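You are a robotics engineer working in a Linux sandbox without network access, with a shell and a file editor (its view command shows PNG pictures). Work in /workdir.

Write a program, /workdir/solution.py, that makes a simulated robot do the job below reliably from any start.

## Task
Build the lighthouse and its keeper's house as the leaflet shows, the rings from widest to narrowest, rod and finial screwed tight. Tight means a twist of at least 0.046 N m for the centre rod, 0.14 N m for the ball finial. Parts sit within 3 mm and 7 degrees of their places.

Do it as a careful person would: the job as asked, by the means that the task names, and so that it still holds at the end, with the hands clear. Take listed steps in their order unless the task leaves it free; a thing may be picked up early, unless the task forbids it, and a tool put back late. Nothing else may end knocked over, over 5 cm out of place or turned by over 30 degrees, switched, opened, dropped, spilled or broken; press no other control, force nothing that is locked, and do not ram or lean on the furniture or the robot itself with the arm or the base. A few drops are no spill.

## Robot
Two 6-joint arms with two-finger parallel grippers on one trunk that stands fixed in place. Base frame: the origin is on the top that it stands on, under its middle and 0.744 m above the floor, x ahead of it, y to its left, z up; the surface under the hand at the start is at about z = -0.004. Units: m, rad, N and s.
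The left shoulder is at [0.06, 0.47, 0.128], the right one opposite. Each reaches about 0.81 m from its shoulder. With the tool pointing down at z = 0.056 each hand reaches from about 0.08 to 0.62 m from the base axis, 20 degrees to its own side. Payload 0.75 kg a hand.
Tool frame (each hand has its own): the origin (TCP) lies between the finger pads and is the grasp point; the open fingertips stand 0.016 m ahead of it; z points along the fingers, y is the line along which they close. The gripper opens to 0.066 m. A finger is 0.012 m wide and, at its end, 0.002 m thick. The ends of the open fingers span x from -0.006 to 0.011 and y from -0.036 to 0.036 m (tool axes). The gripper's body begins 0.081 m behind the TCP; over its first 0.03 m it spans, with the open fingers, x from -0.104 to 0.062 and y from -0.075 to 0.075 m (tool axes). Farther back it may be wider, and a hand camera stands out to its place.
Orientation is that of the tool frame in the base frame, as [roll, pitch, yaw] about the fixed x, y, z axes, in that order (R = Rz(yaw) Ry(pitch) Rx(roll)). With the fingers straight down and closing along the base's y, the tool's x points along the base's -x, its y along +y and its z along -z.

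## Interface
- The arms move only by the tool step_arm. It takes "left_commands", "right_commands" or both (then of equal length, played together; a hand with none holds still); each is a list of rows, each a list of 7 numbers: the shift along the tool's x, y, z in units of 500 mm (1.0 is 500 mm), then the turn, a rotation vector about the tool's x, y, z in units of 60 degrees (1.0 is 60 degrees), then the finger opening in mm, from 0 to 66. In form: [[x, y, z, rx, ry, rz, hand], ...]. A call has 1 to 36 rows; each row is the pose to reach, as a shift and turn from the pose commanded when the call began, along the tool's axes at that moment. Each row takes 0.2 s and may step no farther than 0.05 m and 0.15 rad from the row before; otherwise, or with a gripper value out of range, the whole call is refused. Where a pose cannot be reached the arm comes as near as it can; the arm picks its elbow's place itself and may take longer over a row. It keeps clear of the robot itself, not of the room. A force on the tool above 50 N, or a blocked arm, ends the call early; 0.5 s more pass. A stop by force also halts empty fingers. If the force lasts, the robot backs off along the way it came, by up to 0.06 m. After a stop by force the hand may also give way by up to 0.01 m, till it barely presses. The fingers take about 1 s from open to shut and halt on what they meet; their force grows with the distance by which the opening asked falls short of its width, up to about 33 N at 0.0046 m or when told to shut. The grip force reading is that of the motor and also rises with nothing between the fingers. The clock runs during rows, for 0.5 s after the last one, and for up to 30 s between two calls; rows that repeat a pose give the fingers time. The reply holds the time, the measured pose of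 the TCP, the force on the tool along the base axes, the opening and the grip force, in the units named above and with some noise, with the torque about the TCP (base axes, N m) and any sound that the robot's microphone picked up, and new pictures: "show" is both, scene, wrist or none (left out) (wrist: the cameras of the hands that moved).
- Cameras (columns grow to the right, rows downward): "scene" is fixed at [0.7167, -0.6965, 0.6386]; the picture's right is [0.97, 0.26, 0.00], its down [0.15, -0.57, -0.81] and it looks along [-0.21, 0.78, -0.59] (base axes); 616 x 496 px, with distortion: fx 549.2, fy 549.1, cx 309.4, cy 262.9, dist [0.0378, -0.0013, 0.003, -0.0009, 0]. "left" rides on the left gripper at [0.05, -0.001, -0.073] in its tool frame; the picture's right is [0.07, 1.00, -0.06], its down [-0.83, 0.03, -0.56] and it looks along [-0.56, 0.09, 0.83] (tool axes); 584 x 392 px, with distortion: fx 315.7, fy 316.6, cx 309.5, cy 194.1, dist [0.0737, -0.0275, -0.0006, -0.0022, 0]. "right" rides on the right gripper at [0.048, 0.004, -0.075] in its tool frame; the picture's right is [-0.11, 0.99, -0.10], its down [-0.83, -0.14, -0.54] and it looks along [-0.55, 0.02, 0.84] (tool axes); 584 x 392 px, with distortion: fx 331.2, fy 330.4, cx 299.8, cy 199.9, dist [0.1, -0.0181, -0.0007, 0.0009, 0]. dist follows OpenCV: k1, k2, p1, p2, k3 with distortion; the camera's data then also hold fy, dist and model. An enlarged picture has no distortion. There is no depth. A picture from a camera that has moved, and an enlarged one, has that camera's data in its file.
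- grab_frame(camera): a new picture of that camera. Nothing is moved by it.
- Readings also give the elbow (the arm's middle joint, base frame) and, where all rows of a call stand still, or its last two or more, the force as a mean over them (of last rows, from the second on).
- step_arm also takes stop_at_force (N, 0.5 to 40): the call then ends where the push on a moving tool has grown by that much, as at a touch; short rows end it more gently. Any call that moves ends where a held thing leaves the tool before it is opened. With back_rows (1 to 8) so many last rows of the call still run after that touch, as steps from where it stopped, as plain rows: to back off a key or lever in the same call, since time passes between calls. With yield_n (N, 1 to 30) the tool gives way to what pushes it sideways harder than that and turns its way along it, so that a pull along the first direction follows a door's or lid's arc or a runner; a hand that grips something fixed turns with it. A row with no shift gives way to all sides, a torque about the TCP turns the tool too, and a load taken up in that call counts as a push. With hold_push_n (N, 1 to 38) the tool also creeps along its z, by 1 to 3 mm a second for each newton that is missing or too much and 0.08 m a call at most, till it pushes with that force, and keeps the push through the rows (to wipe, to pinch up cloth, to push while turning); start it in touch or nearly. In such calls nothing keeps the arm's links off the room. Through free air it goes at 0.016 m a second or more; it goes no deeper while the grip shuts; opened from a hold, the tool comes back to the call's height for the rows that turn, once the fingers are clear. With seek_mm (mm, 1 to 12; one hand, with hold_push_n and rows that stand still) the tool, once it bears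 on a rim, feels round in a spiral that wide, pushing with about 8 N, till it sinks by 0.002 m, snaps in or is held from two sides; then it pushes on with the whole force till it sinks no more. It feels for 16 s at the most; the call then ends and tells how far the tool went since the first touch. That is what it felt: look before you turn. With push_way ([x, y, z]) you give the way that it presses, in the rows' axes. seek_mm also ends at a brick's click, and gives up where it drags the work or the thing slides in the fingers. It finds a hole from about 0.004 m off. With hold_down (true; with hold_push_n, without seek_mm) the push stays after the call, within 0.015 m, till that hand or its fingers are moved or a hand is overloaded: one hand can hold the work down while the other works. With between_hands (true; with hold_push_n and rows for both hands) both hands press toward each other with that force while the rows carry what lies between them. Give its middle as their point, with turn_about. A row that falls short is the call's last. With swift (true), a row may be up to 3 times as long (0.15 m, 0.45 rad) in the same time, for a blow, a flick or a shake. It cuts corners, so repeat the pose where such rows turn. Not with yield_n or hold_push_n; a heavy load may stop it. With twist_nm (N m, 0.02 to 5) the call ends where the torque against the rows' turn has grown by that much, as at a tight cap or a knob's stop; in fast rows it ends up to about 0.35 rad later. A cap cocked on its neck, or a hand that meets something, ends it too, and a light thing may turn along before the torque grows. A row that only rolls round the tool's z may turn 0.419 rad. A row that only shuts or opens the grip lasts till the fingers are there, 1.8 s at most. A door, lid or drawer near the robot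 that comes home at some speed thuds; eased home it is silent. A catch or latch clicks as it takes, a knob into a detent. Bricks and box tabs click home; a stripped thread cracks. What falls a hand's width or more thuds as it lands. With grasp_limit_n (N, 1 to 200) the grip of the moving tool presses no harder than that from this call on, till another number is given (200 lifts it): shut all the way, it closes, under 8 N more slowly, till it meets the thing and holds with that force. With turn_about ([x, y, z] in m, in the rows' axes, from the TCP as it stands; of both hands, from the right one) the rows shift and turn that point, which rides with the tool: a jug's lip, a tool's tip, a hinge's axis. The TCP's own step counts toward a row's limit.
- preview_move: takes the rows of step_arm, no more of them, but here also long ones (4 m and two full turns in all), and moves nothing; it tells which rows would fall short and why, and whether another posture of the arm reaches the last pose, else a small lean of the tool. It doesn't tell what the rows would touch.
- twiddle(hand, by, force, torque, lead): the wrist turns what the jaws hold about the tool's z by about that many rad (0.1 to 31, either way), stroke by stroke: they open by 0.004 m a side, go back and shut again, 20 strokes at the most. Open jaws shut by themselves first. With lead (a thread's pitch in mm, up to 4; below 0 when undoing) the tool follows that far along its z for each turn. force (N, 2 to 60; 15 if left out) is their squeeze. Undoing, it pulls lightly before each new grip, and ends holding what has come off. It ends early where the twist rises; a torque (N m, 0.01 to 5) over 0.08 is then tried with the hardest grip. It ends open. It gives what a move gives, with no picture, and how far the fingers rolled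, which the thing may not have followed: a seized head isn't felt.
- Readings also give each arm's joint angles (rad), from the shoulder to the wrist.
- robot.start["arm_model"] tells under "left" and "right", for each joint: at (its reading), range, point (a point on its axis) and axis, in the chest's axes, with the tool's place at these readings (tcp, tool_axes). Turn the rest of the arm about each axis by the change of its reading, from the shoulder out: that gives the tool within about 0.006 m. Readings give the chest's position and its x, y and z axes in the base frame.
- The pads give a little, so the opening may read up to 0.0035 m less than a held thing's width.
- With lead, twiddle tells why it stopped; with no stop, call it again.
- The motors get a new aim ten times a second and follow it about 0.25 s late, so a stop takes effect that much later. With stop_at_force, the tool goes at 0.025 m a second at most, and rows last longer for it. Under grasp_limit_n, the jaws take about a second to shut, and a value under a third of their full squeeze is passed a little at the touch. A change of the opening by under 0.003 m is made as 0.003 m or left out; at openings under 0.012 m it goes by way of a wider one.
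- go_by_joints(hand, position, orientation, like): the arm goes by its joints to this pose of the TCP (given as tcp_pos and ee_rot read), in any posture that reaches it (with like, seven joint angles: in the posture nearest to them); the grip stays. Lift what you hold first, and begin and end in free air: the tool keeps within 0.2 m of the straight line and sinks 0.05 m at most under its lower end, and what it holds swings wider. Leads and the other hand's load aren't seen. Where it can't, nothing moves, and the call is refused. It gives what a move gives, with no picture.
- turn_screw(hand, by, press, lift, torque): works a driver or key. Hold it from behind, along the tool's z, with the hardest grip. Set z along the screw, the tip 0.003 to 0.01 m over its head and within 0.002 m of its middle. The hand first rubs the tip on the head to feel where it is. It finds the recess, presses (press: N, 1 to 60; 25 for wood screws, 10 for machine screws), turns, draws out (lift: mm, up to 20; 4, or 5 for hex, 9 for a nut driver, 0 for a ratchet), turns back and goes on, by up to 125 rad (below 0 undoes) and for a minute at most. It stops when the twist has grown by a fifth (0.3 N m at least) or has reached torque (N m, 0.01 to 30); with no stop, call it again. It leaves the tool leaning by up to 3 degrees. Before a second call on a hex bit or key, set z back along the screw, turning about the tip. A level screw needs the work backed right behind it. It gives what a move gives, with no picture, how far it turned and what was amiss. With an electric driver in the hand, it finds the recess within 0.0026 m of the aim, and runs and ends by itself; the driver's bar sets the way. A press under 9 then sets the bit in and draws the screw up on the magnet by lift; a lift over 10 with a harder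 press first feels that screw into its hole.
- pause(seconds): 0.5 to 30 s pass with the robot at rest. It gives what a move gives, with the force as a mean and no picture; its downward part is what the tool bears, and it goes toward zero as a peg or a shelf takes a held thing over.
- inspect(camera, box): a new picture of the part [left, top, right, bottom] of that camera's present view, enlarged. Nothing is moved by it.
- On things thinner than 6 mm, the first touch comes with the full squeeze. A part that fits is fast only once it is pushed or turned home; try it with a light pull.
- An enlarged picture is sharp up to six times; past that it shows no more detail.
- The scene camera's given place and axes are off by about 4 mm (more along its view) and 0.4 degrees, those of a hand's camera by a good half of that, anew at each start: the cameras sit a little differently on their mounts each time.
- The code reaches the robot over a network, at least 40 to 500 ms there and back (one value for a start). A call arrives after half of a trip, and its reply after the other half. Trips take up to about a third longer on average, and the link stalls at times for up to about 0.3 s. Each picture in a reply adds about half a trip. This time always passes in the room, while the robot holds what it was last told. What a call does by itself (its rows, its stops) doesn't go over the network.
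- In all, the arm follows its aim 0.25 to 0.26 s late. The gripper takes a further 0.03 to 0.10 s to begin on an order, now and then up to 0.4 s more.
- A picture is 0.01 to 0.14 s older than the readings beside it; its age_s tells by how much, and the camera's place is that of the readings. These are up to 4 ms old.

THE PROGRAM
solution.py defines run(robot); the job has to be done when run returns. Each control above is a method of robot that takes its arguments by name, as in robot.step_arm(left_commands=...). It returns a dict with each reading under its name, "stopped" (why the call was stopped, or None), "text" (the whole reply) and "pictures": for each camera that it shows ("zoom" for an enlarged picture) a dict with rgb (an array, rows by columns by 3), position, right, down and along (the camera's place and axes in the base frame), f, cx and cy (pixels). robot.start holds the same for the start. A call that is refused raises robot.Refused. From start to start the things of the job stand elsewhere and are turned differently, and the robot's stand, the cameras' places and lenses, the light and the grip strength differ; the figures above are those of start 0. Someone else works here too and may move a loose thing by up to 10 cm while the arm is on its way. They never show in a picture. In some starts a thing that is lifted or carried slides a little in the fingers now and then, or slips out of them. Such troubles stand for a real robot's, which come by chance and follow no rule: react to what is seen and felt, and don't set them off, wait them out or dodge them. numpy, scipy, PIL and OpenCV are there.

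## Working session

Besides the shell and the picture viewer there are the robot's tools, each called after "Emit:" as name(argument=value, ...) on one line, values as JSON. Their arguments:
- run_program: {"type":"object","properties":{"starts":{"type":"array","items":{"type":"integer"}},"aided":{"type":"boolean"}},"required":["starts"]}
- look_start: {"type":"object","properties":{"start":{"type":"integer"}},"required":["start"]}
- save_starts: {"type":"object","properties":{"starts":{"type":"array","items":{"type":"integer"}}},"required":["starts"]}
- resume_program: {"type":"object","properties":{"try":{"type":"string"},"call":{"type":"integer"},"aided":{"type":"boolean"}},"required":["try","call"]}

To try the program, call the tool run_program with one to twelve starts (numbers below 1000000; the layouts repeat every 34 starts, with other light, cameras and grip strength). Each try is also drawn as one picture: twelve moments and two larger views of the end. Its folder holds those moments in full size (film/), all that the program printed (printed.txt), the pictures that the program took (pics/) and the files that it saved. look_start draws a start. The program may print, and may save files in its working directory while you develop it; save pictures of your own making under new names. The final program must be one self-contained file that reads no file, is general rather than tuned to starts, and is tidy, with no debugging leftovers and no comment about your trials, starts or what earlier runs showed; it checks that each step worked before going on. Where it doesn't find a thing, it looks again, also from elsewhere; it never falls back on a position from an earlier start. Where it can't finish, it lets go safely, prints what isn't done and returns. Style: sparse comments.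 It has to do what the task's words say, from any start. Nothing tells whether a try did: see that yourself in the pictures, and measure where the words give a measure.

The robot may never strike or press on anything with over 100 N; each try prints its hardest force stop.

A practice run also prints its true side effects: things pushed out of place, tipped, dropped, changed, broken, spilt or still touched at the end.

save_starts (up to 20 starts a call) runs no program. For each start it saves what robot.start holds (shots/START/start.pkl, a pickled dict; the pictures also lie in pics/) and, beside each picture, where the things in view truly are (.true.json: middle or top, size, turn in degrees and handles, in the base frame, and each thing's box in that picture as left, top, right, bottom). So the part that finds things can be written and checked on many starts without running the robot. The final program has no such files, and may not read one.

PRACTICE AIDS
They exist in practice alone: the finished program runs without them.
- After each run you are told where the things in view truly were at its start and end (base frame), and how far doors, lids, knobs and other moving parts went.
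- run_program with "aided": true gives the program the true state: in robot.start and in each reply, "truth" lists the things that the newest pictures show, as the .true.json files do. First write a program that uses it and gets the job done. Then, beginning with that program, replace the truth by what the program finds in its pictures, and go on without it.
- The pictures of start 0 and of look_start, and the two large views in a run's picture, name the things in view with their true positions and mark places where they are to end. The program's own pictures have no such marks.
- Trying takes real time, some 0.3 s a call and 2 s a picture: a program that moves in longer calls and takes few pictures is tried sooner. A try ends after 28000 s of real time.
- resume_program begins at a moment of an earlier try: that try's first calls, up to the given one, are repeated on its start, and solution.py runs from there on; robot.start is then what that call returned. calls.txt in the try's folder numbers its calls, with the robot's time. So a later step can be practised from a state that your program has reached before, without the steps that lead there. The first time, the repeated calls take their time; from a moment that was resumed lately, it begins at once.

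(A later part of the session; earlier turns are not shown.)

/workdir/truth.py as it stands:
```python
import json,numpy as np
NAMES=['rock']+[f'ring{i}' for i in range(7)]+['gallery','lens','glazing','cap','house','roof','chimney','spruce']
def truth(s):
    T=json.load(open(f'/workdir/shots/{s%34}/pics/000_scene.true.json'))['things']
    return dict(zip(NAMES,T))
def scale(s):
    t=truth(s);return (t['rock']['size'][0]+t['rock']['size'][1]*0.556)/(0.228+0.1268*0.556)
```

```bash
cd /workdir && cat src/f_arm.py src/g_cell.py src/h_plan.py
```

```text
class Setback(Exception):
    """A step did not work; it may on another attempt."""


class Arm:
    """One arm: where its readings put it, where it truly is, and how to move it finely.

    The joints stick, so each stays put till its aim has crossed a band; aims are set at the band's edge."""
    FAULTS = np.r_[spread(3, (0.3, 0.3, 0.1)), np.full(3, 3 * MM), 0.015, 0.02, 0.025, 0.05, 0.04, 0.05,
                   np.full(6, 0.012), 0, 0.002, 0.004, 0.012, 0.012, 0, np.full(6, 0.004)]
    USUAL = np.array([0.6, 0.3, 1.4, 0.0, 1.0, 0.0])

    def __init__(self, robot, side, belief):
        self.robot, self.side, self.belief = robot, side, belief
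        start = robot.start
        self.chain = Chain(start['arm_model'][side], np.array(start['chest position']))
        self.real = copy.copy(self.chain)
        self.value, self.span = np.zeros(len(self.FAULTS)), None
        belief.doubt(self, self.FAULTS)
        self.q = np.array(start[side + '_joint angles'])[Chain.JOINTS]
        self.edges = np.zeros((2, 6))
        self.opening, self.limit, self.held = 66.0, 200.0, None
        self.take(start)
        self.aim, self.commanded = self.q.copy(), self.reading
        mount = inv(self.reading) @ camera_pose(start['pictures'][side])
        self.camera = belief.doubt(Camera(side, start['pictures'][side], mount, self), spread(2.5, 0.3))

    def take(self, reply):
        side, before = self.side, self.q
        self.reading = pose(reply[side + '_tcp_pos'], Rotation.from_euler('xyz', reply[side + '_ee_rot']).as_matrix())
        self.q = self.chain.refine(np.array(reply[side + '_joint angles'])[Chain.JOINTS], self.reading)
        self.width, self.squeeze = reply[side + '_width'] / MM, reply[side + '_finger_force']
        self.force = np.array(reply[side + '_contact_force'])
        moved = norm(self.q - before)
        keep = np.exp(-0.5 * (moved / 0.6) ** 2 - moved / 5)
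        self.belief.fade(slice(self.span.stop - 6, self.span.stop), keep, self.FAULTS[-6:])
        self.value = np.r_[self.value[:-6], keep * self.value[-6:]]
        self.move(0)

    def move(self, d):
        self.value = self.value + d
        self.real.lengths = self.chain.lengths + self.value[6:9]
        self.base = nudged(pose(self.chain.shoulder), self.value[:6]) @ pose(-self.chain.shoulder)
        self.T = self.true_pose(self.q)

    def causes(self, q):
        return np.hstack([np.eye(6), np.diag(q - self.USUAL), np.diag(self.chain.gravity(q)), np.eye(6)])

    def bent(self, q):
        return q + self.causes(q) @ self.value[9:]

    def true_pose(self, q):
        return self.base @ self.real.fk(self.bent(q))

    def slopes(self, size):
        q = self.bent(self.q)
        T, points, _ = self.real.frames(q)
        J = np.zeros((6, size))
        links = np.vstack([unit([points[2] - points[1], points[3] - points[2], T[:3, 2]]).T, np.zeros((3, 3))])
        J[:, self.span] = np.hstack([carried(T[:3, 3] - points[0]), links, self.real.jacobian(q) @ self.causes(self.q)])
        return J

    def postures(self, T):
        """The readings at which the tool is truly at T."""
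        found = []
        for true in self.real.ik(inv(self.base) @ T):
            q = 2 * true - self.bent(true)
            found.append(q + true - self.bent(q))
        return found

    def near(self, T, q=None):
        """The posture for T that follows on from q, or None."""
        q = self.q if q is None else q
        found = [q + wrap(p - q) for p in self.postures(T)]
        best = min(found, key=lambda p: norm(p - q), default=None)
        return best if best is not None and self.room(best) > 0 else None

    def room(self, q):
        """How far the posture is from the joints' ends and from a straight elbow."""
        return min((q - self.chain.low).min() - 0.06, (self.chain.high - q).min() - 0.06, q[2] - self.chain.crank - 0.25)

    def strain(self, q):
        """How awkward a posture is: near a limit, with a straight wrist, or twisted."""
        return ((0.12 / (self.room(q) + 0.02)) ** 2 + (0.33 / (abs(q[4]) + 0.01)) ** 4
                + 0.08 * q[3] ** 2 + 0.02 * q[5] ** 2)

    def parts(self, q=None, opening=None):
        """Fingers, palm, forearm and upper arm, now or in another posture."""
        T, points, axes = self.real.frames(self.bent(self.q if q is None else q))
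        opening = round(2 * (self.width if opening is None else opening)) / 2
        links = [pose(points[k], np.c_[cross(axes[1], z), axes[1], z])
                 for k in (2, 1) for z in [unit(points[k + 1] - points[k])]]
        return [Thing(f'{self.side} {name}', shape, self.base @ at, Scale(MM)) for name, shape, at in
                zip(('fingers', 'palm', 'forearm', 'upper arm'), (finger_shape(opening), PALM, FOREARM, UPPER_ARM),
                    (T, T, *links))]

    def line(self, T, step=0.012, start=None):
        """Postures along the straight way to T, or None."""
        q = self.q if start is None else start
        first = self.true_pose(q)
        d = gap(first, T)
        n, path = int(max(norm(d[:3]) / step, norm(d[3:]) / (5 * step))) + 2, []
        for k in range(n):
            q = self.near(nudged(first, d * np.sin((k + 1) / n * np.pi / 2)), q)
            if q is None:
                return None
            path.append(q)
        return path

    def glide(self, T, step=0.012, **options):
        path = self.line(T, step)
        if path is None:
            raise Setback(f'the {self.side} arm does not reach so far')
        return self.follow(path + path[-1:], **options)

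    def grip(self, opening, limit=None):
        self.opening = opening
        options = {} if limit in (None, self.limit) else {'grasp_limit_n': limit}
        self.limit = limit or self.limit
        self.send([self.aim] * 3, **options)

    def band(self, q):
        """The lead of the aim at which each joint begins to move down, and up."""
        load = self.chain.gravity(q)
        middle = load * (0, -0.003, -0.0019, 0, 0, 0)
        half = np.array([0.003, 0.006, 0.009, 0.004, 0.005, 0.004]) + abs(load) * (0, 0.00165, 0, 0, 0, 0)
        return np.array([middle - half, middle + half]) + self.edges

    def send(self, aims, **options):
        """Play joint aims as rows; gives the last reply."""
        poses, last = [], self.aim
        for aim in aims:
            step = gap(self.chain.fk(last), self.chain.fk(aim))
            n = int(max(norm(step[:3]) / 0.045, norm(step[3:]) / 0.135, abs(aim - last).max() / 0.2)) + 1
            poses += [last + (aim - last) * (k + 1) / n for k in range(n)]
            last = aim
        for first in range(0, len(poses), 36):
            batch = poses[first:first + 36]
            moves = [inv(self.commanded) @ self.chain.fk(aim) for aim in batch]
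            rows = [[*map(float, np.r_[D[:3, 3] / 0.5, rotvec(D[:3, :3]) / (60 * DEG)]), float(self.opening)]
                    for D in moves]
            reply = self.robot.step_arm(**{self.side + '_commands': rows}, **options)
            self.aim, self.commanded = batch[-1], self.chain.fk(batch[-1])
            self.take(reply)
            if reply['stopped']:
                self.aim, self.commanded = self.q.copy(), self.reading
                break
        return reply

    def follow(self, path, learn=0.15, push=0.0, **options):
        """Lead the joints through the postures of a path."""
        aims, last, lead = [], self.q, self.aim - self.q
        way = np.zeros(6)
        for q in path:
            moving = abs(q - last) > 0.0008
            turned = moving & (np.sign(q - last) != way)
            way = np.where(moving, np.sign(q - last), way)
            band = self.band(q)
            before, lead = lead, np.where(way > 0, band[1], np.where(way < 0, band[0], lead))
            if (abs(lead - before) * turned > 0.008).any():
                aims.append(last + lead)
            aims.append(q + lead + push)
            last = np.where(moving, q, last)
        reply = self.send(aims, **options)
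        if learn and not reply['stopped']:
            short = learn * np.clip(path[-1] - self.q, -0.012, 0.012)
            self.edges += short * np.array([np.where(way < 0, 1, 0.5), np.where(way > 0, 1, 0.5)]) * abs(way)
            self.edges = np.clip(self.edges, -0.025, 0.025)
        return reply

    def jump(self, q):
        """Go to a posture by the robot's own joint move, which also pins down what is commanded."""
        T = self.chain.fk(q)
        reply = self.robot.go_by_joints(hand=self.side, position=T[:3, 3].tolist(), like=np.insert(q, 2, 0).tolist(),
                                        orientation=Rotation.from_matrix(T[:3, :3]).as_euler('xyz').tolist())
        self.aim, self.commanded = q.copy(), T
        self.take(reply)


class Cell:
    """The robot and what stands before it: looking, and moving clear of things."""

    def __init__(self, robot):
        self.robot, self.belief = robot, Belief()
        self.arms = [Arm(robot, side, self.belief) for side in ('left', 'right')]
        picture = robot.start['pictures']['scene']
        self.scene = self.belief.doubt(Camera('scene', picture, camera_pose(picture)), spread(7, 0.55))
        self.scale = self.belief.doubt(Scale(KIT_SCALE), [0.035])
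        self.table = self.belief.doubt(Frame(pose(-MAT * EZ)), spread((0.01, 0.01, 6), (0.1, 0.1, 0.001)))
        self.things = {}
        self.random = np.random.default_rng(0)

    def other(self, arm):
        return self.arms[arm is self.arms[0]]

    def model(self, name, T):
        return Thing(name, shape_of(name), T, Scale(MM) if name == 'leaflet' else self.scale)

    def put(self, name, T, sigma, parent=None):
        if name not in self.things:
            self.things[name] = self.model(name, T)
        self.belief.hang(self.things[name], parent or self.table, sigma, T)
        return self.things[name]

    def off_mat(self, P):
        """How far outside the mat's outline each point lies."""
        mat = self.things['mat']
        return (abs(mat.local(P)[:, :2]) - mat.shape.corners[:, :2].max(0)).max(1) * mat.scale.value

    def screens(self, camera):
        """Whatever may hide a thing from this camera."""
        parts = [part for arm in self.arms for part in arm.parts()[:1 if arm.camera is camera else 4]]
        return parts + list(self.things.values())

    def snap(self, camera, box):
        return View(self.robot.inspect(camera=camera.name, box=box)['pictures']['zoom'], camera.T)

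    def panorama(self, camera, points, tiles):
        """Enlarged pictures of all the tiles that hold some of the points, joined into one view."""
        uv = camera.pixels(points)
        size = camera.size * min(1, 1.08 / tiles)
        corners = itertools.product(*(np.linspace(0, camera.size[k] - size[k], tiles) for k in (0, 1)))
        views = [self.snap(camera, [int(round(v)) for v in (*low, *(low + size))]) for low in map(np.array, corners)
                 if ((uv >= low) & (uv <= low + size)).all(1).any()]
        return joined(views)

    def look(self, camera, things, points=None):
        """Take a picture of the things and learn from it; gives the names of those that were found."""
        points = np.vstack([thing.point(thing.shape.corners) for thing in things]) if points is None else points
        doubt = max(np.sqrt(np.trace(self.belief.between(thing, camera)[:3, :3])) for thing in things)
        away = np.linalg.norm(points - camera.T[:3, 3], axis=1).min()
        view = self.snap(camera, camera.box_around(points, (2 * doubt + 4 * MM) / away * camera.lens['f']))
        return {thing.name for thing in things if self.study(camera, view, thing)}

    def study(self, camera, view, thing):
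        view.T = camera.T
        fit = track(view, thing, self.belief.between(thing, camera), self.screens(camera))
        if fit.share > 0.5 and fit.surprise < 30 and fit.count >= 12:
            self.belief.learn(thing, camera, fit.thing, fit.info)
            return fit

    def level(self, P):
        """The height of the mat or the table under each point."""
        return self.table.T[2, 3] + MAT * (self.off_mat(P) < 3 * MM if 'mat' in self.things else 1)

    def obstacles(self, arm, without=(), arms=True):
        things = [thing for thing in self.things.values()
                  if thing is not arm.held and thing not in without and thing.name != 'mat']
        things += self.other(arm).parts(opening=66) if arms else []
        things += [Thing('trunk', TRUNK, pose(self.other(arm).chain.shoulder), Scale(MM))]
        return Obstacles(things, self.level)

    def travel(self, arm, goal):
        """Take the arm to a posture, by way of others if need be."""
        obstacles = self.obstacles(arm)
        load = arm.held and (arm.held, arm.held.value)

        def room(q):
            return obstacles.room(arm, q, max(arm.width, arm.opening), load)

        start, ends = arm.q, (min(room(arm.q), 0.03), min(room(goal), 0.03))

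        def between(a, b):
            tips = [arm.chain.fk(q)[:3, 3] for q in (a, (a + b) / 2, b)]
            n = int(max(abs(b - a).max() / 0.07, (norm(tips[1] - tips[0]) + norm(tips[2] - tips[1])) / 0.02)) + 2
            return [a + (b - a) * (k + 1) / n for k in range(n)]

        def clear(a, b):
            return all(room(q) > min(0.028, ends[0] - 0.002 + 0.04 * norm(q - start),
                                     ends[1] - 0.002 + 0.04 * norm(q - goal))
                       for q in sorted(between(a, b), key=lambda _: self.random.random()))

        def raised(q, by):
            return q - np.array([0, by, 0, 0, -0.6 * by * np.sign(q[4]), 0])

        ways = [[]] + [[raised(q, by) for q in at] for by in (0.12, 0.25, 0.45) for at in ([start], [goal], [start, goal])]
        for attempt in range(150):
            if attempt < len(ways):
                way = ways[attempt]
            else:
                via = (start + goal) / 2 + self.random.normal(0, (0.3, 0.25, 0.3, 0.2, 0.2, 0.3)) - (0, 0.4, 0, 0, 0, 0)
                way = [raised(start, self.random.uniform(0, 0.3)), via, raised(goal, self.random.uniform(0, 0.3))]
            stops = [start] + way + [goal]
            if all(arm.room(q) > -0.03 for q in way) and all(clear(a, b) for a, b in zip(stops, stops[1:])):
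                path = np.array([start] + [q for a, b in zip(stops, stops[1:]) for q in between(a, b)])
                n = int(len(path) * 0.75) + 3
                at = (1 - np.cos(np.arange(1, n + 1) / n * np.pi)) / 2 * (len(path) - 1)
                eased = np.column_stack([np.interp(at, np.arange(len(path)), joint) for joint in path.T])
                if arm.follow(list(eased) + [goal])['stopped']:
                    raise Setback(f'the {arm.side} arm was stopped on its way')
                return
        raise Setback(f'no clear way for the {arm.side} arm')

    def parked(self, arm):
        return arm.postures(pose((0.28, np.sign(arm.chain.shoulder[1]) * 0.52, 0.32), hand_axes(0, 0.3)))[0]

    def park(self, arm):
        if norm(arm.q - self.parked(arm)) > 0.2:
            self.travel(arm, self.parked(arm))


class Obstacles:
    """Points on all that an arm must keep clear of, and the level under it."""

    def __init__(self, things, level):
        self.points = np.vstack([thing.point(thing.shape.skin) for thing in things])
        self.level = level

    def gap_to(self, thing, within=0.035):
        corners = thing.point(thing.shape.corners)
        near = self.points[((self.points > corners.min(0) - within) & (self.points < corners.max(0) + within)).all(1)]
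        return thing.distance(near).min(initial=min(within, (corners[:, 2] - self.level(corners)).min()))

    def room(self, arm, q, opening, load=None, fingers=0.0):
        """The least clearance in a posture; so much more is granted to the fingers."""
        parts = arm.parts(q, opening)
        gaps = [self.gap_to(part) + more for part, more in zip(parts, (fingers, 0, -0.004, -0.004))]
        if load:
            gaps.append(self.gap_to(load[0].at(parts[0].T @ load[1])))
        return min(gaps)


# The fingertips' height over a part's foot, how far ahead of the TCP its axis lies, and its width; in mm.
HOLDS = {'spruce': (3.5, 7, 31.8), 'house': (9, 2, 42), 'roof': (3.5, 6, 56), 'chimney': (3.5, 8, 16.8),
         'rod': (125, 6, 12), 'gallery': (2.5, 9, 56), 'lens': (5, 7, 22.7), 'glazing': (11, 6, 35.2),
         'cap': (2.5, 10, 44), 'finial': (6, 8, 22.2), **{name: (5, 6, 57 - 3.2 * k) for k, name in enumerate(RINGS)}}
LEANS = np.array([30, 42, 18, 52, 58, 5, -15, -30, -42, 70, -58, -70, 82, -82, 94, -94]) * DEG


class Grasp:
    """How the tool sits on a part."""

    def __init__(self, thing, azimuth, lean, floor=None, lying=False):
        usual, depth, width = HOLDS[thing.name]
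        if thing.name == 'house' and abs(np.sin(azimuth)) > 0.5:
            width = 52
        if lying:
            depth = max(depth, 18.5 - width / 2)
        R = hand_axes(azimuth, lean)
        tip = min(R[2] @ (x, 0, 16 - depth) for x in (-4.9, 4.9))
        self.T = pose((((floor or usual) - tip) * EZ - R @ (1.4, 0, depth)) * MM, R)
        self.azimuth, self.lean, self.width = azimuth, lean, width * thing.scale.value / MM


def backed_off(T, by=0.025):
    return shifted(T, by * (EZ - T[:3, 2]))


class Berth:
    """A pose at which a part is taken or left, and the ways for the arms to get there.

    The part comes down from a height of run; if it may slide, it can be let go above its place."""

    def __init__(self, cell, thing, T, run=0.0, slides=False, spare=16):
        self.thing, self.T, self.run, self.slides, self.spare = thing, T, run, slides, spare
        self.obstacles = {arm: cell.obstacles(arm, [thing], arms=False) for arm in cell.arms}
        self.known = {}

    def azimuths(self):
        name = self.thing.name
        return np.arange(0, 360, 90 if name == 'house' else 180 if name == 'roof' else 12) * DEG + np.pi / 2

    def paths(self, arm, grasp):
        """For each posture that serves: its strain, and the postures from the berth up."""
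        tool = self.T @ grasp.T
        if norm(apply(tool, (0, 0, -0.2)) - arm.chain.shoulder) > 0.61 or tool[2, 2] > 0.2:
            return
        poses = [shifted(tool, h * EZ) for h in np.linspace(0, self.run, int(np.ceil(self.run / 0.024)) + 1)]
        for q in arm.postures(tool):
            path = [q if arm.room(q) > 0 else None]
            for T in poses[1:] + [backed_off(poses[-1])]:
                path.append(None if path[-1] is None else arm.near(T, path[-1]))
            if path[-1] is not None:
                yield max(arm.strain(q) for q in path), path

    def best(self, arm, lean, lying, azimuths):
        """The cheapest stance with this lean, or None."""
        key = (arm, lean, lying, tuple(azimuths))
            grasps = [Grasp(self.thing, azimuth, lean, lying=lying) for azimuth in azimuths]
            options = [(*option, grasp) for grasp in grasps for option in self.paths(arm, grasp)]
            best = None
            for strain, path, grasp in sorted(options, key=lambda option: option[0]):
                if strain > (best.cost if best else 6):
                    break
                stance = self.stance(arm, grasp, path, strain)
                if stance and (best is None or stance.cost < best.cost):
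                    best = stance
            self.known[key] = best

    def stance(self, arm, grasp, path, strain):
        opening, rooms = min(grasp.width + self.spare, 66), []
        for q in path[::-1] if self.slides else path:
            room = self.obstacles[arm].room(arm, q, opening, fingers=0.005)
            if room < 0.006:
                break
            rooms.append(room)
        if len(rooms) < (min(5, len(path)) if self.slides else len(path)):
            return None
        drop = self.run * (len(path) - len(rooms)) / max(len(path) - 2, 1)
        cost = strain + 0.012 / np.mean(rooms) + 8 * drop + (drop > 0.07)
        return SimpleNamespace(arm=arm, grasp=grasp, path=path, opening=opening, drop=drop, cost=cost)


def transfer(cell, source, target, barred=()):
    """The cheapest way to bring a part from one berth to another in one grasp: cost, pick, place."""
    thing, best = source.thing, (np.inf, None, None)
    foot = thing.at(source.T).point(thing.shape.corners)
    lying = abs(source.T[2, 2]) < 0.7 and (foot[:, 2] - cell.level(foot)).min() < 5 * MM
    for rank, lean in enumerate(LEANS):
        for arm in cell.arms:
            if 0.12 * rank + 1 > best[0] or (arm, lean) in barred:
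                continue
            every = source.azimuths()
            for azimuths in (every[::2], every[1::2]) if thing.name == 'house' else [every]:
                place = target.best(arm, lean, lying, azimuths)
                pick = place and source.best(arm, lean, lying, azimuths)
                if pick and pick.cost + place.cost + 0.12 * rank < best[0]:
                    best = (pick.cost + place.cost + 0.12 * rank, pick, place)
    return best


def relay(cell, source, target, barred=()):
    """The cheapest first leg by way of a free spot on the mat: cost of both legs, pick, place, the spot."""
    thing, mat, best = source.thing, cell.things['mat'], (np.inf, None, None, None)
    others = source.obstacles[cell.arms[0]].points
    others = others[others[:, 2] < mat.T[2, 3] + 0.1, :2]
    radius = np.linalg.norm(thing.shape.corners[:, :2], axis=1).max() * thing.scale.value
    spots = []
    for x, y in itertools.product(range(-110, 111, 22), range(-300, 301, 25)):
        T = mat.place(x, y, 6.7)
        free = np.linalg.norm(others - T[:2, 3], axis=1).min() - radius
        if free > 0.016:
            spots.append((max(norm(T[:3, 3] - arm.chain.shoulder) for arm in cell.arms) - 2 * min(free, 0.04), T))
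    found = 0
    for _, T in sorted(spots, key=lambda spot: spot[0])[:60]:
        for yaw in np.arange(0, 180, 30) * DEG if thing.name in SQUARE else [0]:
            berth = Berth(cell, thing, T @ pose(R=rz(yaw)))
            second = transfer(cell, berth, target)[0]
            if second < best[0] - 1:
                cost, pick, place = transfer(cell, source, berth, barred)
                found += pick is not None
                best = min(best, (cost + second, pick, place, berth), key=lambda option: option[0])
        if found >= 4:
            break
    return best


def widest_swing(cell, thing, floor=None):
    """The arm, lean and azimuths, clockwise, of the longest stroke round an upright part."""
    best = (0, None, None, [])
    for arm, lean in itertools.product(cell.arms, np.arange(0, 85, 10) * DEG):
        obstacles, step = cell.obstacles(arm, [thing], arms=False), 6 * DEG
        runs = []
        for azimuth in np.arange(4 * np.pi, 0, -step):
            grasp = Grasp(thing, azimuth, lean, floor)
            postures = [q for q in arm.postures(thing.T @ grasp.T) if arm.room(q) > 0.05 and abs(q[4]) > 0.33
                        and obstacles.room(arm, q, grasp.width + 12, fingers=0.012) > 0.014]
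            runs = [(q, next((run for last, run in runs if norm(q - last) < 0.8), []) + [azimuth]) for q in postures]
            best = max([best] + [(len(run) - lean, arm, lean, run) for _, run in runs], key=lambda option: option[0])
    return best[1:]
```

```bash
cd /workdir && cat src/i_find.py src/j_hand.py exp/hook.py exp/e9.py exp/e10.py
```

```text
class Finder(Cell):
    """Finds things anywhere on the table."""

    def survey(self, view, names):
        self.find(self.scene, teal_only(view), ['mat'])
        self.find(self.scene, view, ['rock'])
        self.find_leaflet(self.scene, view)
        return self.find(self.scene, view, names)

    def find_leaflet(self, camera, view):
        view.T, mat = camera.T, self.things['mat']
        S = np.diag(np.r_[spread((35, 35, 1), (1, 1, 4)), 0.02] ** 2)
        fits = [track(view, self.model('leaflet', mat.place(x=-235) @ pose(R=rz(turn))), S, [])
                for turn in np.arange(-15, 16, 3) * DEG]
        self.put('leaflet', max(fits, key=lambda fit: fit.merit).thing.T, spread(3, 1))
        return fits

    def laid(self, name, way, spot):
        """A model that rests over a spot, and how unsure its pose is."""
        if name == 'mat':
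            z, sigma = 0, spread((8, 8, 0.1), (0.05, 0.05, 1.5))
        elif name == 'rock':
            z, sigma = MAT, spread((8, 8, 0.3), (0.1, 0.1, 5))
        else:
            radius = np.ptp(shape_of(name).corners @ way[:2, :3].T, axis=0).max() / 2 * KIT_SCALE
            outside = self.off_mat(np.r_[spot, 0][None])[0]
            z, sigma = MAT * (outside < 0), spread((6, 6, 0.7), (1.5, 1.5, 6))
            if -6 * MM < outside < radius + 6 * MM:
                z, sigma = 0.6 * MAT, spread((6, 6, 2.5), (9, 9, 6))
        thing = self.model(name, shifted(way, np.r_[spot, z]))
        thing.parent = self.table
        return thing, sigma

    def sightings(self, camera, view, chart, screens, name, upset, count):
        """Fits of one part to the blobs of its colour."""
        ways, shape = ways_to_lie(name, upset), shape_of(name)
        large = np.ptp(shape.corners, axis=0).max() > 100
        footprints = [apply(T, shape.corners * KIT_SCALE)[:, :2] for T in (ways if large else ways[:1])]
        fits = []
        for spot, contrasts in chart.blobs(TINTS[name], footprints, count // 6 if large else count):
            guesses = []
            for k in np.argsort(-contrasts)[:6] if large else range(len(ways)):
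                guess = self.laid(name, ways[k], spot)[0]
                _, uv, normal, _ = view.outline(guess, spacing=5.0)
                if len(uv) >= 8:
                    origin = guess.T[:3, 3]
                    pixels = view.f / norm(origin - view.T[:3, 3])
                    shrink = max(2, round(pixels * 1.2 * MM))
                    score = view.match(uv, normal, 20 * MM * pixels, shrink)
                    for cell, value in peaks(score, 2, 3 if large else 1):
                        at = view.on_level(view.project(origin) + (cell - len(score) // 2) * shrink, origin[2])
                        guesses.append((value, k, spot + (at - origin)[:2]))
            for value, k, at in sorted(guesses, key=lambda guess: -guess[0])[:10 if large else 4]:
                if value > 0.2:
                    guess, sigma = self.laid(name, ways[k], at)
                    S = self.belief.between(guess, camera) + np.diag(np.r_[sigma, 0.008] ** 2)
                    fit = Fit(view, guess, S, view.in_front(guess, screens, 10), (20, 9, 5, 4) if large else (9, 5, 4))
                    fit.contrast, fit.sigma, fit.value = contrasts.max(), sigma, value
                    fit.rank = fit.merit + min(fit.contrast - 0.35, 0) + 0.5 * min(fit.count / len(uv) - 0.5, 0)
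                    fits.append(fit)
        return fits

    def find(self, camera, view, names):
        """Look for parts all over a view, the plain ones first; gives the names of those still missing."""
        names = list(names)
        for count, upsets, least in ((12, [False], 0.8), (30, [False], 0.8), (24, [False, True], 0.66)):
            view.T = camera.T
            screens = [thing for thing in self.screens(camera) if thing.name not in names + ['mat']]
            if names == ['mat']:
                chart = Chart(view, self.table.T[2, 3] + MAT, screens, lambda P: P[:, 0] > 0)
            else:
                chart = Chart(view, self.table.T[2, 3] + 0.018, screens, lambda P: self.off_mat(P) < 0.16)
            fits = [fit for name in names for upset in upsets
                    for fit in self.sightings(camera, view, chart, screens, name, upset, count)]
            self.last = fits
            for fit in sorted(fits, key=lambda fit: -fit.rank):
                thing = fit.thing
                middle = thing.point(thing.shape.corners.mean(0))[None]
                taken = any(other.distance(middle)[0] < 2 * MM for other in self.things.values()
                            if other.name not in names + ['mat'] and not other.name.startswith('rest'))
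                if thing.name in names and fit.rank > least and not taken:
                    names.remove(thing.name)
                    self.adopt(camera, view, fit)
            if not names:
                break
        return names

    def adopt(self, camera, view, fit):
        found, since = fit.thing, camera.T @ inv(view.T)
        thing = self.put(found.name, since @ fit.prior, fit.sigma)
        self.belief.learn(thing, camera, found.at(since @ found.T), fit.info)


class Lost(Setback):
    """A part is not where it was thought to be."""


class Handler(Finder):
    """Picks parts up and puts them down by sight."""

    def wake(self):
        for arm in self.arms:
            arm.jump(arm.q - [0, 0.35, 0, 0, 0, 0])
        for arm in self.arms:
            arm.jump(self.parked(arm))
        table = np.array(list(itertools.product(np.arange(0.1, 0.8, 0.03), np.arange(-0.63, 0.64, 0.03), (0, 0.1))))
        missing = self.survey(self.panorama(self.scene, table, 3), SEATS)
        rod = self.things['rod']
        self.put('rests', pose(rod.point((0, 0, 0)) - 0.0155 * EZ, rz(np.arctan2(*rod.T[1::-1, 2]))), spread(1, 1))
        for arm in self.arms:
            self.calibrate(arm)
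        return missing

    def vantage(self, arm, point, distance, heading, lean, margin=0.03):
        """A clear posture from which the hand's camera sees a point past the fingertips, or None."""
        R = hand_axes(heading + np.arctan2(*(point - arm.chain.shoulder)[1::-1]), lean)
        T = pose(point - R @ apply(arm.camera.value, distance * unit([0, -0.15, 1])), R)
        obstacles = self.obstacles(arm)
        postures = [q for q in arm.postures(T) if arm.room(q) > 0.05 and arm.strain(q) < 3
                    and obstacles.room(arm, q, 66) >= margin]
        return min(postures, key=arm.strain, default=None)

    def calibrate(self, arm):
        """Learn the arm's faults by looking at its own fingers and, from several sides, at the rock."""
        rock, seen = self.things['rock'], 0
        for distance, heading, lean in ((0.3, 0, 5), (0.26, 45, 10), (0.22, -45, 10), (0.2, 20, 35), (0.17, -15, 20)):
            q = self.vantage(arm, rock.T[:3, 3], distance, heading * DEG, lean * DEG)
            if q is not None:
                arm.opening = 66.0 if seen % 2 == 0 else 40.0
                self.travel(arm, q)
                view = self.snap(arm.camera, [0, 0, *arm.camera.size.tolist()])
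                seen += bool(self.study(arm.camera, view, rock))
                self.study(arm.camera, view, self.fingers(arm))
                self.study_rest(arm.camera, view, [rock])
        self.look(self.scene, [self.fingers(arm)], apply(arm.T, np.array(box((-15, 15), (-45, 45), (-25, 16))) * MM))
        self.park(arm)

    def fingers(self, arm):
        return Thing(f'{arm.side} fingers', finger_shape(round(arm.width, 1)), pose(), Scale(MM), arm)

    def study_rest(self, camera, view, done):
        """Learn from whatever else is wholly in a picture."""
        for thing in list(self.things.values()):
            if thing not in done and thing.name in TINTS and thing.name != 'mat':
                if view.inside(view.project(thing.point(thing.shape.corners))).mean() > 0.9:
                    self.study(camera, view, thing)

    def pick(self, thing, stance, force):
        arm, grasp = stance.arm, stance.grasp
        self.park(self.other(arm))
        arm.opening = stance.opening
        self.travel(arm, stance.path[-1])
        for by in (0.01, 0, 0, 0):
            self.belief.loosen(thing, spread((2, 2, 0), (0, 0, 2)) if by else spread((0.3, 0.3, 0), 0))
            if not self.look(arm.camera, [thing]):
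                arm.glide(arm.true_pose(stance.path[-1]))
                raise Lost(f'the {thing.name} is not where it was')
            goal = backed_off(thing.T @ grasp.T, by)
            if norm(gap(arm.T, goal)[:3]) < 1.3 * MM:
                break
            arm.glide(goal, 0.006)
        arm.grip(0.0, force)
        held = inv(arm.T) @ thing.T
        pinch = apply(held, apply(grasp.T, (1.4 * MM, 0, 6 * MM)) * EZ)
        self.belief.hang(thing, arm, spread((1, 0.5, 1), (2, 3, 2)), arm.T @ shifted(held, -pinch[1] * EY))
        arm.held = thing
        arm.glide(shifted(arm.T, 0.03 * EZ), 0.008)
        self.belief.loosen(thing, spread((1, 0, 1), (1, 3, 1)))
        if not self.look(arm.camera, [thing]):
            raise Lost(f'the {thing.name} is not in the hand')

    def tool_for(self, arm, target, tool):
        """The tool pose nearest to the given one at which the held part is at the target."""
        held = tool @ arm.held.value
        if arm.held.name in SQUARE:
            R = min((target[:3, :3] @ rz(a) for a in (0, np.pi)), key=lambda R: norm(R - held[:3, :3]))
        else:
            R = swing(held[:3, 2], target[:3, 2]) @ held[:3, :3]
        return pose(target[:3, 3], R) @ inv(arm.held.value)

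    def line_up(self, arm, base, at, height, tool, within):
        """Bring the held part over a spot on the base by looking at both."""
        for attempt in range(5):
            spot = base.place(*at) @ pose(height * EZ)
            points = np.vstack([arm.held.point(arm.held.shape.corners.clip(None, 40)),
                                apply(spot, np.array(box((-8, 8), (-8, 8), (-28, 0))) * MM)])
            self.belief.loosen(arm.held, spread((0.2, 0, 0.2), (0, 0.5, 0)))
            self.look(arm.camera, [arm.held, base], points)
            if attempt == 0:
                self.look(self.scene, [base, arm.held], points)
            spot = base.place(*at) @ pose(height * EZ)
            miss = arm.held.T[:3, 3] - spot[:3, 3]
            if norm(miss[:2]) < within and abs(miss[2]) < 3 * within:
                return
            arm.glide(self.tool_for(arm, spot, tool), 0.006)


import pickle, time, traceback
np.set_printoptions(precision=1,suppress=True,linewidth=200)
TRUE={'rock base':'rock','gallery':'gallery','beacon lens':'lens','lamp glazing':'glazing','tower roof':'cap','keeper house':'house','house roof':'roof','chimney':'chimney','toy spruce':'spruce'}
class Tap:
    def __init__(s,robot): s.r=robot;s.start=robot.start;s.Refused=robot.Refused;s.log=[];s.truth={};s.n=0;s.clock=0;s.cell=None;s.eat(robot.start)
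    def eat(s,r):
        for t in r.get('truth') or []:
            n=TRUE.get(t['name'])
            if t['name']=='tower ring' and s.cell: n=min(RINGS,key=lambda m:abs(2*shape_of(m).corners[:,0].max()*s.cell.scale.value-t['size'][0]))
            if n: s.truth[n]=t
    def __getattr__(s,k):
        def f(**a):
            r=getattr(s.r,k)(**a);s.n+=1;s.eat(r);s.clock=r.get('clock',s.clock);s.last=r
            if k not in('inspect','grab_frame'):
                s.log.append((s.n,k,{x:y for x,y in r.items() if x not in('pictures','truth','text')}))
                extra=[l for l in r['text'].split('\n') if l.strip() and not l.startswith(('left_','right_','chest','clock'))]
                extra=[l for l in extra if 'joints allow' not in l and not l.startswith(('stops so far','stopped in'))]
                if r['stopped'] or extra: print(f'    [{s.n} {k}]',r['stopped'] or '',' / '.join(extra)[:300])
            return r
        return f
def hooked(Base):
    class Dev(Base):
        def __init__(s,robot):
            super().__init__(Tap(robot));s.robot.cell=s;s.view=None;s.sent=[];s.t0=time.time()
            for a in s.arms:
                def take(r,a=a,t=a.take):
                    t(r);s.sent.append((s.robot.n,a.side,a.aim.copy(),a.q.copy(),np.r_[r[a.side+'_contact_force'],r[a.side+'_ft_torque']]))
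                a.take=take
        def say(s,*a): print(f'#{s.robot.n} t{s.robot.clock:.0f} r{time.time()-s.t0:.0f}',*a,flush=True)
        def flush(s):
            if s.view is not None: cv2.imwrite(s.file,s.im[...,::-1],[1,88])
            s.view=None
        def snap(s,camera,box):
            s.flush();s.view=v=super().snap(camera,box);s.im=v.rgb.copy();s.file=f'L{s.robot.n:04d}{camera.name[0]}.jpg';return v
        def err(s,t):
            tr=s.robot.truth.get(t.name)
            if tr is None: return ''
            c=t.shape.corners;top=max([c[:,2].max()]+[z+h for _,z,h in t.shape.wires])
            return f"err{(t.point((c.min(0)+(*c.max(0)[:2],top))/2)-tr['centre'])/MM} tilt {angle(t.T[:3,2],EZ)/DEG:.1f}/{tr.get('tilt',0)}"
        def study(s,camera,view,thing):
            global track
            t0=track;got=[]
            def track(*a): got.append(t0(*a));return got[-1]
            view.T=camera.T;before=thing.at(thing.T)
            try: ok=super().study(camera,view,thing)
            finally: track=t0
            if not got: return ok
            f=got[-1]
            if view is s.view:
                oth=view.in_front(before,s.screens(camera),20)
                for t,col,sp in((before,(255,255,0),14),(f.thing,(0,255,0) if ok else (255,0,255),7)):
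                    for u in view.outline(t,oth,sp)[1]: cv2.circle(s.im,(int(u[0]),int(u[1])),0 if sp>9 else 1,col,-1)
            print(f'   {s.robot.n}{camera.name[0]} {thing.name:8s}{"" if ok else " NO"} sh{f.share:.2f} n{f.count} su{f.surprise:.0f} d{gap(before.T,f.thing.T)/spread(1,1)}',s.err(thing))
            return ok
        def finish(s):
            s.flush();pickle.dump(dict(log=s.robot.log,sent=s.sent),open('log.pkl','wb'))
    return Dev
KP=np.array([43,265,227,10,37,10.])
def run(robot):
    c=hooked(Handler)(robot)
    try:
        c.say('missing',c.wake())
        for n in ('spruce','house'):
            on,at,run=SEATS[n];t=c.things[n];base=c.things[on];run=run*c.scale.value
            cost,pick,place=transfer(c,Berth(c,t,t.T),Berth(c,t,base.place(*at),run+0.004,False,8))
            arm=pick.arm;c.say(n,arm.side,pick.grasp.lean/DEG,cost)
            c.pick(t,pick,25);c.say('picked width',arm.width,pick.grasp.width,arm.squeeze)
            tool=base.place(*at)@place.grasp.T
            c.travel(arm,arm.near(c.tool_for(arm,shifted(base.place(*at),(run+0.014)*EZ),tool),place.path[-2]))
            c.line_up(arm,base,at,run+0.014,tool,0.01)
            arm.glide(c.tool_for(arm,shifted(base.place(*at),(run+0.003)*EZ),tool),0.005)
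            c.line_up(arm,base,at,run+0.003,tool,0.0007)
            c.say('miss',(t.T-base.place(*at))[:3,3]/MM)
            goal=c.tool_for(arm,base.place(*at),tool)
            arm.glide(goal,0.003)
            for F in (0,5,10,20):
                q=arm.near(goal)
                if F: arm.follow([q]*3,learn=0,push=arm.chain.jacobian(q)[2]*-F/KP)
                c.say('F',F,'short',gap(arm.T,goal)/spread(1,1),arm.force)
                c.belief.loosen(t,spread(1,2));c.belief.loosen(base,spread((1,1,0),(0,0,0.5)))
                P=t.point(t.shape.corners)
                c.look(arm.camera,[t,base],P);c.look(c.scene,[base,t]);c.say('miss',(t.T-base.place(*at))[:3,3]/MM)
            arm.glide(arm.T);arm.grip(place.opening);arm.held=None;c.belief.hang(t,base,spread(1,2))
            arm.glide(backed_off(arm.T));c.look(arm.camera,[t,base],P);c.say('miss',(t.T-base.place(*at))[:3,3]/MM)
        for a in c.arms: c.park(a)
    except Exception: traceback.print_exc()
    c.finish()
def ident(c):
    rng=np.random.default_rng(1)
    for arm,hd,ln in((c.arms[1],35,35),(c.arms[0],-10,15)):
        mat=c.things['mat'];ob=c.obstacles(arm);best=None
        for x in range(-100,101,25):
            for y in range(-380,381,25):
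                p=mat.point((x,y,6.7));d=p-arm.chain.shoulder
                if not 0.42<norm(d[:2])<0.6: continue
                T=pose(p+0.04*EZ,hand_axes(np.arctan2(d[1],d[0])+hd*DEG,ln*DEG));q=arm.postures(T)
                if q:
                    r=min(ob.room(arm,q[0],0),0.02)+min(np.linalg.norm(ob.points-p,axis=1).min(),0.08)
                    if best is None or r>best[0]: best=(r,T,q[0])
        arm.opening=0.;c.travel(arm,best[2]);c.say('ident',arm.side,best[0])
        arm.glide(shifted(best[1],-0.045*EZ),0.005);a0=arm.aim.copy();c.say('start',arm.force)
        for k in range(40):
            r=arm.send([a0+rng.uniform(-1,1,6)*[.02,.012,.012,.025,.025,.02]]*3)
            if r['stopped']: break
        c.say('end');arm.send([a0,arm.q]);arm.glide(shifted(best[1],0.03*EZ));arm.jump(arm.q);c.park(arm)
def rod(c):
    n='rod';on,at,run=SEATS[n];t=c.things[n];base=c.things[on];run=run*c.scale.value
    cost,pick,place=transfer(c,Berth(c,t,t.T),Berth(c,t,base.place(*at),run+0.004,False,8))
    arm=pick.arm;c.say(n,arm.side,pick.grasp.lean/DEG,cost)
    c.pick(t,pick,200);c.say('picked width',arm.width,pick.grasp.width,arm.squeeze)
    tool=base.place(*at)@place.grasp.T
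    c.travel(arm,arm.near(c.tool_for(arm,shifted(base.place(*at),(run+0.02)*EZ),tool),place.path[-2]))
    c.belief.loosen(t,spread((2,0,2),(0,4,0)));c.look(arm.camera,[t]);c.look(c.scene,[base,t])
    def foot(): 
        c.look(c.scene,[base,t],apply(base.place(*at),np.array(box((-40,40),(-40,40),(0,30)))*MM))
        c.say('miss',(t.T-base.place(*at))[:3,3]/MM,'tilt',t.T[:2,2]/DEG,'rock yaw %.1f'%(yaw_of(base.T)/DEG),c.robot.truth['rock']['yaw'],arm.force,c.robot.log[-1][2][arm.side+'_ft_torque'])
    for h in (0.01,0.003,0.003):
        arm.glide(c.tool_for(arm,shifted(base.place(*at),(run+h)*EZ),tool),0.005)
        c.look(arm.camera,[t,base]);foot()
    goal=c.tool_for(arm,shifted(base.place(*at),(run-0.005)*EZ),tool)
    arm.glide(goal,0.003);c.belief.loosen(t,spread(1,1));foot()
    c.look(c.scene,[base,t])
    for k in range(3):
        p=base.place(*at)[:3,3];path=[];q=arm.q
        for a in range(5,31,5):
            T=pose(p)@pose(R=rz(-a*DEG))@pose(-p)@goal;q=arm.near(T,q)
            if q is None or c.obstacles(arm).room(arm,q,12)<0.01: break
            path.append(q);last=T
        if not path: break
        arm.follow(path);goal=last;c.say('swung',len(path)*5);c.belief.loosen(t,spread(1,1));c.belief.loosen(base,spread((1,1,0),(0,0,1)));foot()
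    arm.grip(22);arm.held=None;c.belief.hang(t,base,spread(1.5,2));foot();c.look(c.scene,[base,t]);c.say('tilt',t.T[:2,2]/DEG)
    if angle(t.T[:3,2],EZ)>2*DEG: return
    arm.glide(shifted(arm.T,-0.04*arm.T[:3,2]));c.look(c.scene,[base,t])
    floor=ROD_TOP*c.scale.value/MM-22
    a2,lean,az=widest_swing(c,t,floor);c.say(a2.side,lean/DEG,len(az)*6)
    if a2 is not arm: c.park(arm)
    arm=a2;G=lambda a:t.T@Grasp(t,a,lean,floor).T
    arm.opening=26;c.travel(arm,min((q for q in arm.postures(shifted(G(az[0]),-0.04*G(az[0])[:3,2])) if arm.room(q)>0),key=arm.strain))
    c.look(arm.camera,[t],t.point(box((-10,10),(-10,10),(190,230))));arm.glide(G(az[0]),0.006)
    def arc(az,dz=0):
        q=arm.q;P=[]
        for k,a in enumerate(az):
            q2=arm.near(shifted(G(a),dz*k/len(az)*EZ),q)
            if q2 is not None: q=q2;P.append(q)
        arm.follow(P)
    for k in range(int(12*60/len(az))+1):
        c.look(arm.camera,[t],t.point(box((-10,10),(-10,10),(190,230))))
        arm.grip(0,6);arc(az,-0.0015);c.belief.loosen(t,spread((.2,.2,1),.2));c.belief.loosen(base,spread((2,2,0),(0,0,3)));foot()
        arm.grip(26);arc(az[::-1])
    arm.glide(shifted(arm.T,-0.04*arm.T[:3,2]))
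    for n in RINGS[:1]:
        on,at,run=SEATS[n];r=c.things[n];run=run*c.scale.value
        cost,pick,place=transfer(c,Berth(c,r,r.T),Berth(c,r,t.place(*at),run+0.004,True,8))
        arm=pick.arm;c.say(n,arm.side,pick.grasp.lean/DEG,cost)
        c.pick(r,pick,12);tool=t.place(*at)@place.grasp.T
        c.travel(arm,arm.near(c.tool_for(arm,shifted(t.place(*at),(run+0.012)*EZ),tool),place.path[-2]))
        c.line_up(arm,t,at,run+0.012,tool,0.01)
        c.line_up(arm,t,at,run+0.002,tool,0.001)
        arm.glide(c.tool_for(arm,shifted(t.place(*at),(run-0.04)*EZ),tool),0.004)
        c.belief.loosen(r,spread(2,3));c.look(arm.camera,[r,t],r.point(r.shape.corners))
        arm.grip(66);arm.held=None;c.belief.hang(r,t,spread(1,1),t.T);c.look(c.scene,[r])
        arm.glide(backed_off(arm.T,0.04))
    for a in c.arms: c.park(a)
def run(robot):
    c=hooked(Handler)(robot)
    try:
        c.say('missing',c.wake())
        (rod if c.things['rock'].T[1,3]>0.08 else ident)(c)
    except Exception: traceback.print_exc()
    c.finish()
```

```bash
cd /workdir && ls runs | tail -8; ls runs/016_start68 | head -80; grep -v '^   [0-9]' runs/016_start68/printed.txt | tail -40
```

```text
014_start72
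014_start76
014_start77
014_start80
014_start90
015_start69
016_start68
016_start72
L0005s.jpg
L0006s.jpg
L0007s.jpg
L0008s.jpg
L0009s.jpg
L0010s.jpg
L0011s.jpg
L0012s.jpg
L0013s.jpg
L0015l.jpg
L0017l.jpg
L0019l.jpg
L0020s.jpg
L0022s.jpg
L0024l.jpg
L0026l.jpg
L0028l.jpg
L0030l.jpg
L0034l.jpg
L0037l.jpg
L0038s.jpg
L0040l.jpg
L0041s.jpg
L0043l.jpg
L0044s.jpg
L0046l.jpg
L0047s.jpg
L0049s.jpg
L0050s.jpg
L0052s.jpg
L0054s.jpg
L0056s.jpg
L0058s.jpg
L0059s.jpg
calls.txt
film
film.png
log.pkl
pics
printed.txt
solution.py
#22 t45 r46 missing []
#22 t45 r48 rod left 94.0 3.2901341373707216
#34 t66 r62 picked width 9.9 11.435098853403428 32.8
#41 t79 r74 miss [-0.4  0.9 18.6] tilt [ 0.5 -0.1] rock yaw 96.3 97.0 [ 1.6 -2.   3.8] [0.11, 0.08, 0.01]
#44 t81 r76 miss [ 0.5  0.7 16.3] tilt [-0.   0.2] rock yaw 96.3 97.0 [-0.1  2.3  9.8] [0.36, 0.25, -0.08]
#47 t83 r79 miss [ 0.1 -0.2 15.9] tilt [-0.1  0. ] rock yaw 96.3 97.0 [-6.2  8.   6.6] [0.08, 0.03, 0.07]
#49 t86 r82 miss [ 0.5 -0.8 15.7] tilt [-0.2  0.1] rock yaw 96.3 97.0 [ 0.5  1.1 13.6] [0.29, 0.18, -0.03]
#51 t89 r85 swung 30
#52 t89 r86 miss [-1.8 -0.2 13.7] tilt [-0.1 -1.7] rock yaw 96.2 97.0 [-6.   0.9 11.9] [0.14, 0.05, 0.19]
#53 t92 r89 swung 30
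#54 t92 r89 miss [-1.8  1.3 13.6] tilt [ 0.3 -2. ] rock yaw 96.1 97.0 [-10.5   0.4  10.6] [0.02, 0.28, 0.24]
#55 t94 r91 swung 20
#56 t94 r92 miss [-2.   2.8 13.1] tilt [ 0.  -2.1] rock yaw 96.1 97.0 [-12.7   5.   12.6] [0.29, 0.38, 0.23]
#58 t95 r94 miss [0.3 4.8 3.6] tilt [-0.9 -2.9] rock yaw 96.1 97.0 [-12.2   4.5   4.6] [-0.28, 0.12, -0.19]
#59 t95 r95 tilt [-2.7 -1.9]
```

```bash
cd /workdir && cat dev.py t7.py t10.py mont.py; ls pano shots | head -60
```

```text
import glob,json,pickle,sys,os,time
for _f in sorted(glob.glob('/workdir/src/[a-y]_*.py')): exec(compile(open(_f).read(),_f,'exec'))
from truth import truth,NAMES,scale as tscale
from PIL import Image
np.set_printoptions(precision=2,suppress=True,linewidth=220)
def kscale(s): return tscale(s)*0.9625*MM
def load(f):
    p=json.load(open(f[:-4]+'.json'));p['rgb']=np.array(Image.open(f).convert('RGB'));return p
def sheet(ims,out,cols):
    w=max(i.shape[1] for i in ims);h=max(i.shape[0] for i in ims)
    W=np.zeros((h*((len(ims)+cols-1)//cols),w*min(cols,len(ims)),3),np.uint8)
    for k,i in enumerate(ims): W[(k//cols)*h:(k//cols)*h+i.shape[0],(k%cols)*w:(k%cols)*w+i.shape[1]]=i
    Image.fromarray(W).save(out)
def logpics(run):
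    L=pickle.load(open(run+'/log.pkl','rb'));files=sorted(glob.glob(run+'/pics/*zoom.png'));k=0
    for e in L:
        if 'zoom' in e['r']['pictures']: e['file']=files[k];k+=1
    return L
def meas(r,h): return pose(r[h+'_tcp_pos'],Rotation.from_euler('xyz',r[h+'_ee_rot']).as_matrix())
def start(s): return pickle.load(open(f'/workdir/shots/{s}/start.pkl','rb'))
def chain(h,s=4): st=start(s);return Chain(st['arm_model'][h],np.array(st['chest position']))
def pano(s):
    d=pickle.load(open(f'/workdir/pano/{s}.pkl','rb'));d['rgb']=np.array(Image.open(f'/workdir/pano/{s}.png').convert('RGB'))
    return View(d,d['T']),d
NEW=['rock']+RINGS+['gallery','lens','glazing','cap','house','roof','chimney','spruce']
def tru(s): return dict(zip(NEW,truth(s).values()))
def draw(view,things,others=(),im=None):
    im=view.rgb.copy() if im is None else im
    for t in things:
        for u in view.outline(t,view.in_front(t,others,0),3)[1]: cv2.circle(im,(int(u[0]),int(u[1])),0 if im.shape[1]<700 else 1,(255,0,255),-1)
    return im
from dev import *
import types
ALL=RINGS+['house','roof','chimney','spruce','rod','gallery','lens','glazing','cap','finial']
class F(Finder):
    def adopt(s,camera,view,fit):
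        n=fit.thing.name
        riv=[f for f in s.last if f is not fit and (f.thing.name==n)!=(norm(f.thing.point(f.thing.shape.corners.mean(0))-fit.thing.point(fit.thing.shape.corners.mean(0)))<0.02)]
        r=max(riv,key=lambda f:f.rank,default=None)
        s.log[n]=f'{fit.rank:.2f} su{fit.surprise:4.1f} c{fit.contrast:.2f} n{fit.count:3d} v{fit.value:.2f}'+(f' | {r.thing.name} {r.rank:.2f} n{r.count} su{r.surprise:.1f} c{r.contrast:.2f} v{r.value:.2f}' if r else '')
        s.bad[n]=fit.merit<0.8 or (r and r.rank>fit.rank-0.1)
        super().adopt(camera,view,fit)
for s in map(int,sys.argv[1:]):
    v,d=pano(s);c=F(types.SimpleNamespace(start=d['start']));c.log={};c.bad={}
    for a in c.arms: a.q=c.parked(a);a.move(0)
    t0=time.time();miss=c.survey(v,ALL);print(s,'missing',miss,'t %.1f'%(time.time()-t0),'scale %.3f'%(c.scale.value/kscale(s)))
    tr=tru(s)
    for n,l in c.log.items():
        t=c.things[n];e=''
        if n in tr: e=(t.point((t.shape.corners.min(0)+t.shape.corners.max(0))/2)-tr[n]['centre'])/MM
        if n=='rock': e0=e
        if c.bad[n] or n=='rock' or (n in tr and norm(e-e0)>9): print('  %-8s'%n,l,np.round(e) if n in tr else '','tilt %.0f'%(angle(t.T[:3,2],EZ)/DEG))
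    v.T=c.scene.T
    Image.fromarray(draw(v,c.things.values())).save(f'v/p{s}.png')
from dev import *
L=pickle.load(open('layouts.pkl','rb'))
def world(s):
    c=Finder(SimpleNamespace(start=start(s)));c.scale.value=kscale(s);c.table.value=L[s]['table']
    for n,T in L[s].items():
        if n!='table': c.put(n,T,spread(1,1))
    for n in('mat','leaflet'): c.things[n].value[2,3]=0
    if 'finial' in c.things: f=c.things['finial'];c.put('finial',pose((*f.T[:2,3],c.level(f.T[None,:3,3])[0])),spread(1,1))
    r=c.things['rod'];y=np.arctan2(r.T[1,2],r.T[0,2]);z=c.table.T[2,3]+MAT
    c.put('rod',pose((*r.T[:2,3],z+0.0155),rz(y)@ry(np.pi/2)),spread(1,1));c.put('rests',pose((*r.T[:2,3],z),rz(y)),spread(1,1))
    return c
def go(s):
    if L[s] is None or 'rod' not in L[s]: return f'{s} -'
    c=world(s);o=[];t0=time.time()
    for n,(on,at,run) in SEATS.items():
        if n not in c.things: continue
        t=c.things[n];T=c.things[on].place(*at)
        tg=Berth(c,t,T,run*c.scale.value+0.004,on=='rod' and n!='finial',8);src=Berth(c,t,t.T)
        cost,pick,place=transfer(c,src,tg);r=''
        if cost>5:
            c2,p1,p2,b=relay(c,src,tg)
            if c2<cost: r=p1.arm.side[0]+'>';cost,pick,place=transfer(c,b,tg);cost=c2
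        o.append(f"{n[:2]+n[-1]}:"+(f"{r}{pick.arm.side[0]}{pick.grasp.lean/DEG:.0f}"+(f"d{place.drop/MM:.0f}" if place.drop else '')+(f"({cost:.0f})" if cost>5 else '') if pick else 'FAIL'))
        c.put(n,T,spread(1,1))
    return f'{s} {time.time()-t0:.0f}s '+' '.join(o)
if __name__=='__main__':
    from multiprocessing import Pool
    with Pool(2) as P:
        for r in P.imap(go,list(map(int,sys.argv[1:])) or range(34)): print(r,flush=True)
import sys
from PIL import Image, ImageDraw
def mont(files,out,cols=3,scale=1.0):
    ims=[Image.open(f).convert('RGB') for f in files]
    if scale!=1: ims=[i.resize((int(i.width*scale),int(i.height*scale)),Image.LANCZOS) for i in ims]
    w=max(i.width for i in ims);h=max(i.height for i in ims)
    rows=(len(ims)+cols-1)//cols
    W=Image.new('RGB',(w*cols,h*rows))
    for k,i in enumerate(ims):
        W.paste(i,((k%cols)*w,(k//cols)*h))
        ImageDraw.Draw(W).text(((k%cols)*w+2,(k//cols)*h+2),files[k].split('/')[-1][:-4],fill=(255,0,255))
    W.save(out)
if __name__=='__main__':
    mont(sys.argv[4:],sys.argv[1],int(sys.argv[2]),float(sys.argv[3]))
pano:
69.pkl
69.png
72.pkl
72.png
76.pkl
76.png
77.pkl
77.png
80.pkl
80.png
90.pkl
90.png

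shots:
0
1
10
11
12
13
14
15
16
17
18
19
2
20
21
22
23
24
25
26
27
28
29
3
30
31
32
33
4
5
6
7
8
9
```

```bash
cd /workdir && R=runs/016_start68; python3 mont.py v/m.png 3 0.8 $R/L0037l.jpg $R/L0038s.jpg $R/L0041s.jpg $R/L0047s.jpg $R/L0052s.jpg $R/L0059s.jpg; ls $R/film
```

```text
00_0s.png
01_7s.png
02_28s.png
03_39s.png
04_45s.png
05_54s.png
06_64s.png
07_75s.png
08_80s.png
09_86s.png
10_92s.png
11_96s.png
```

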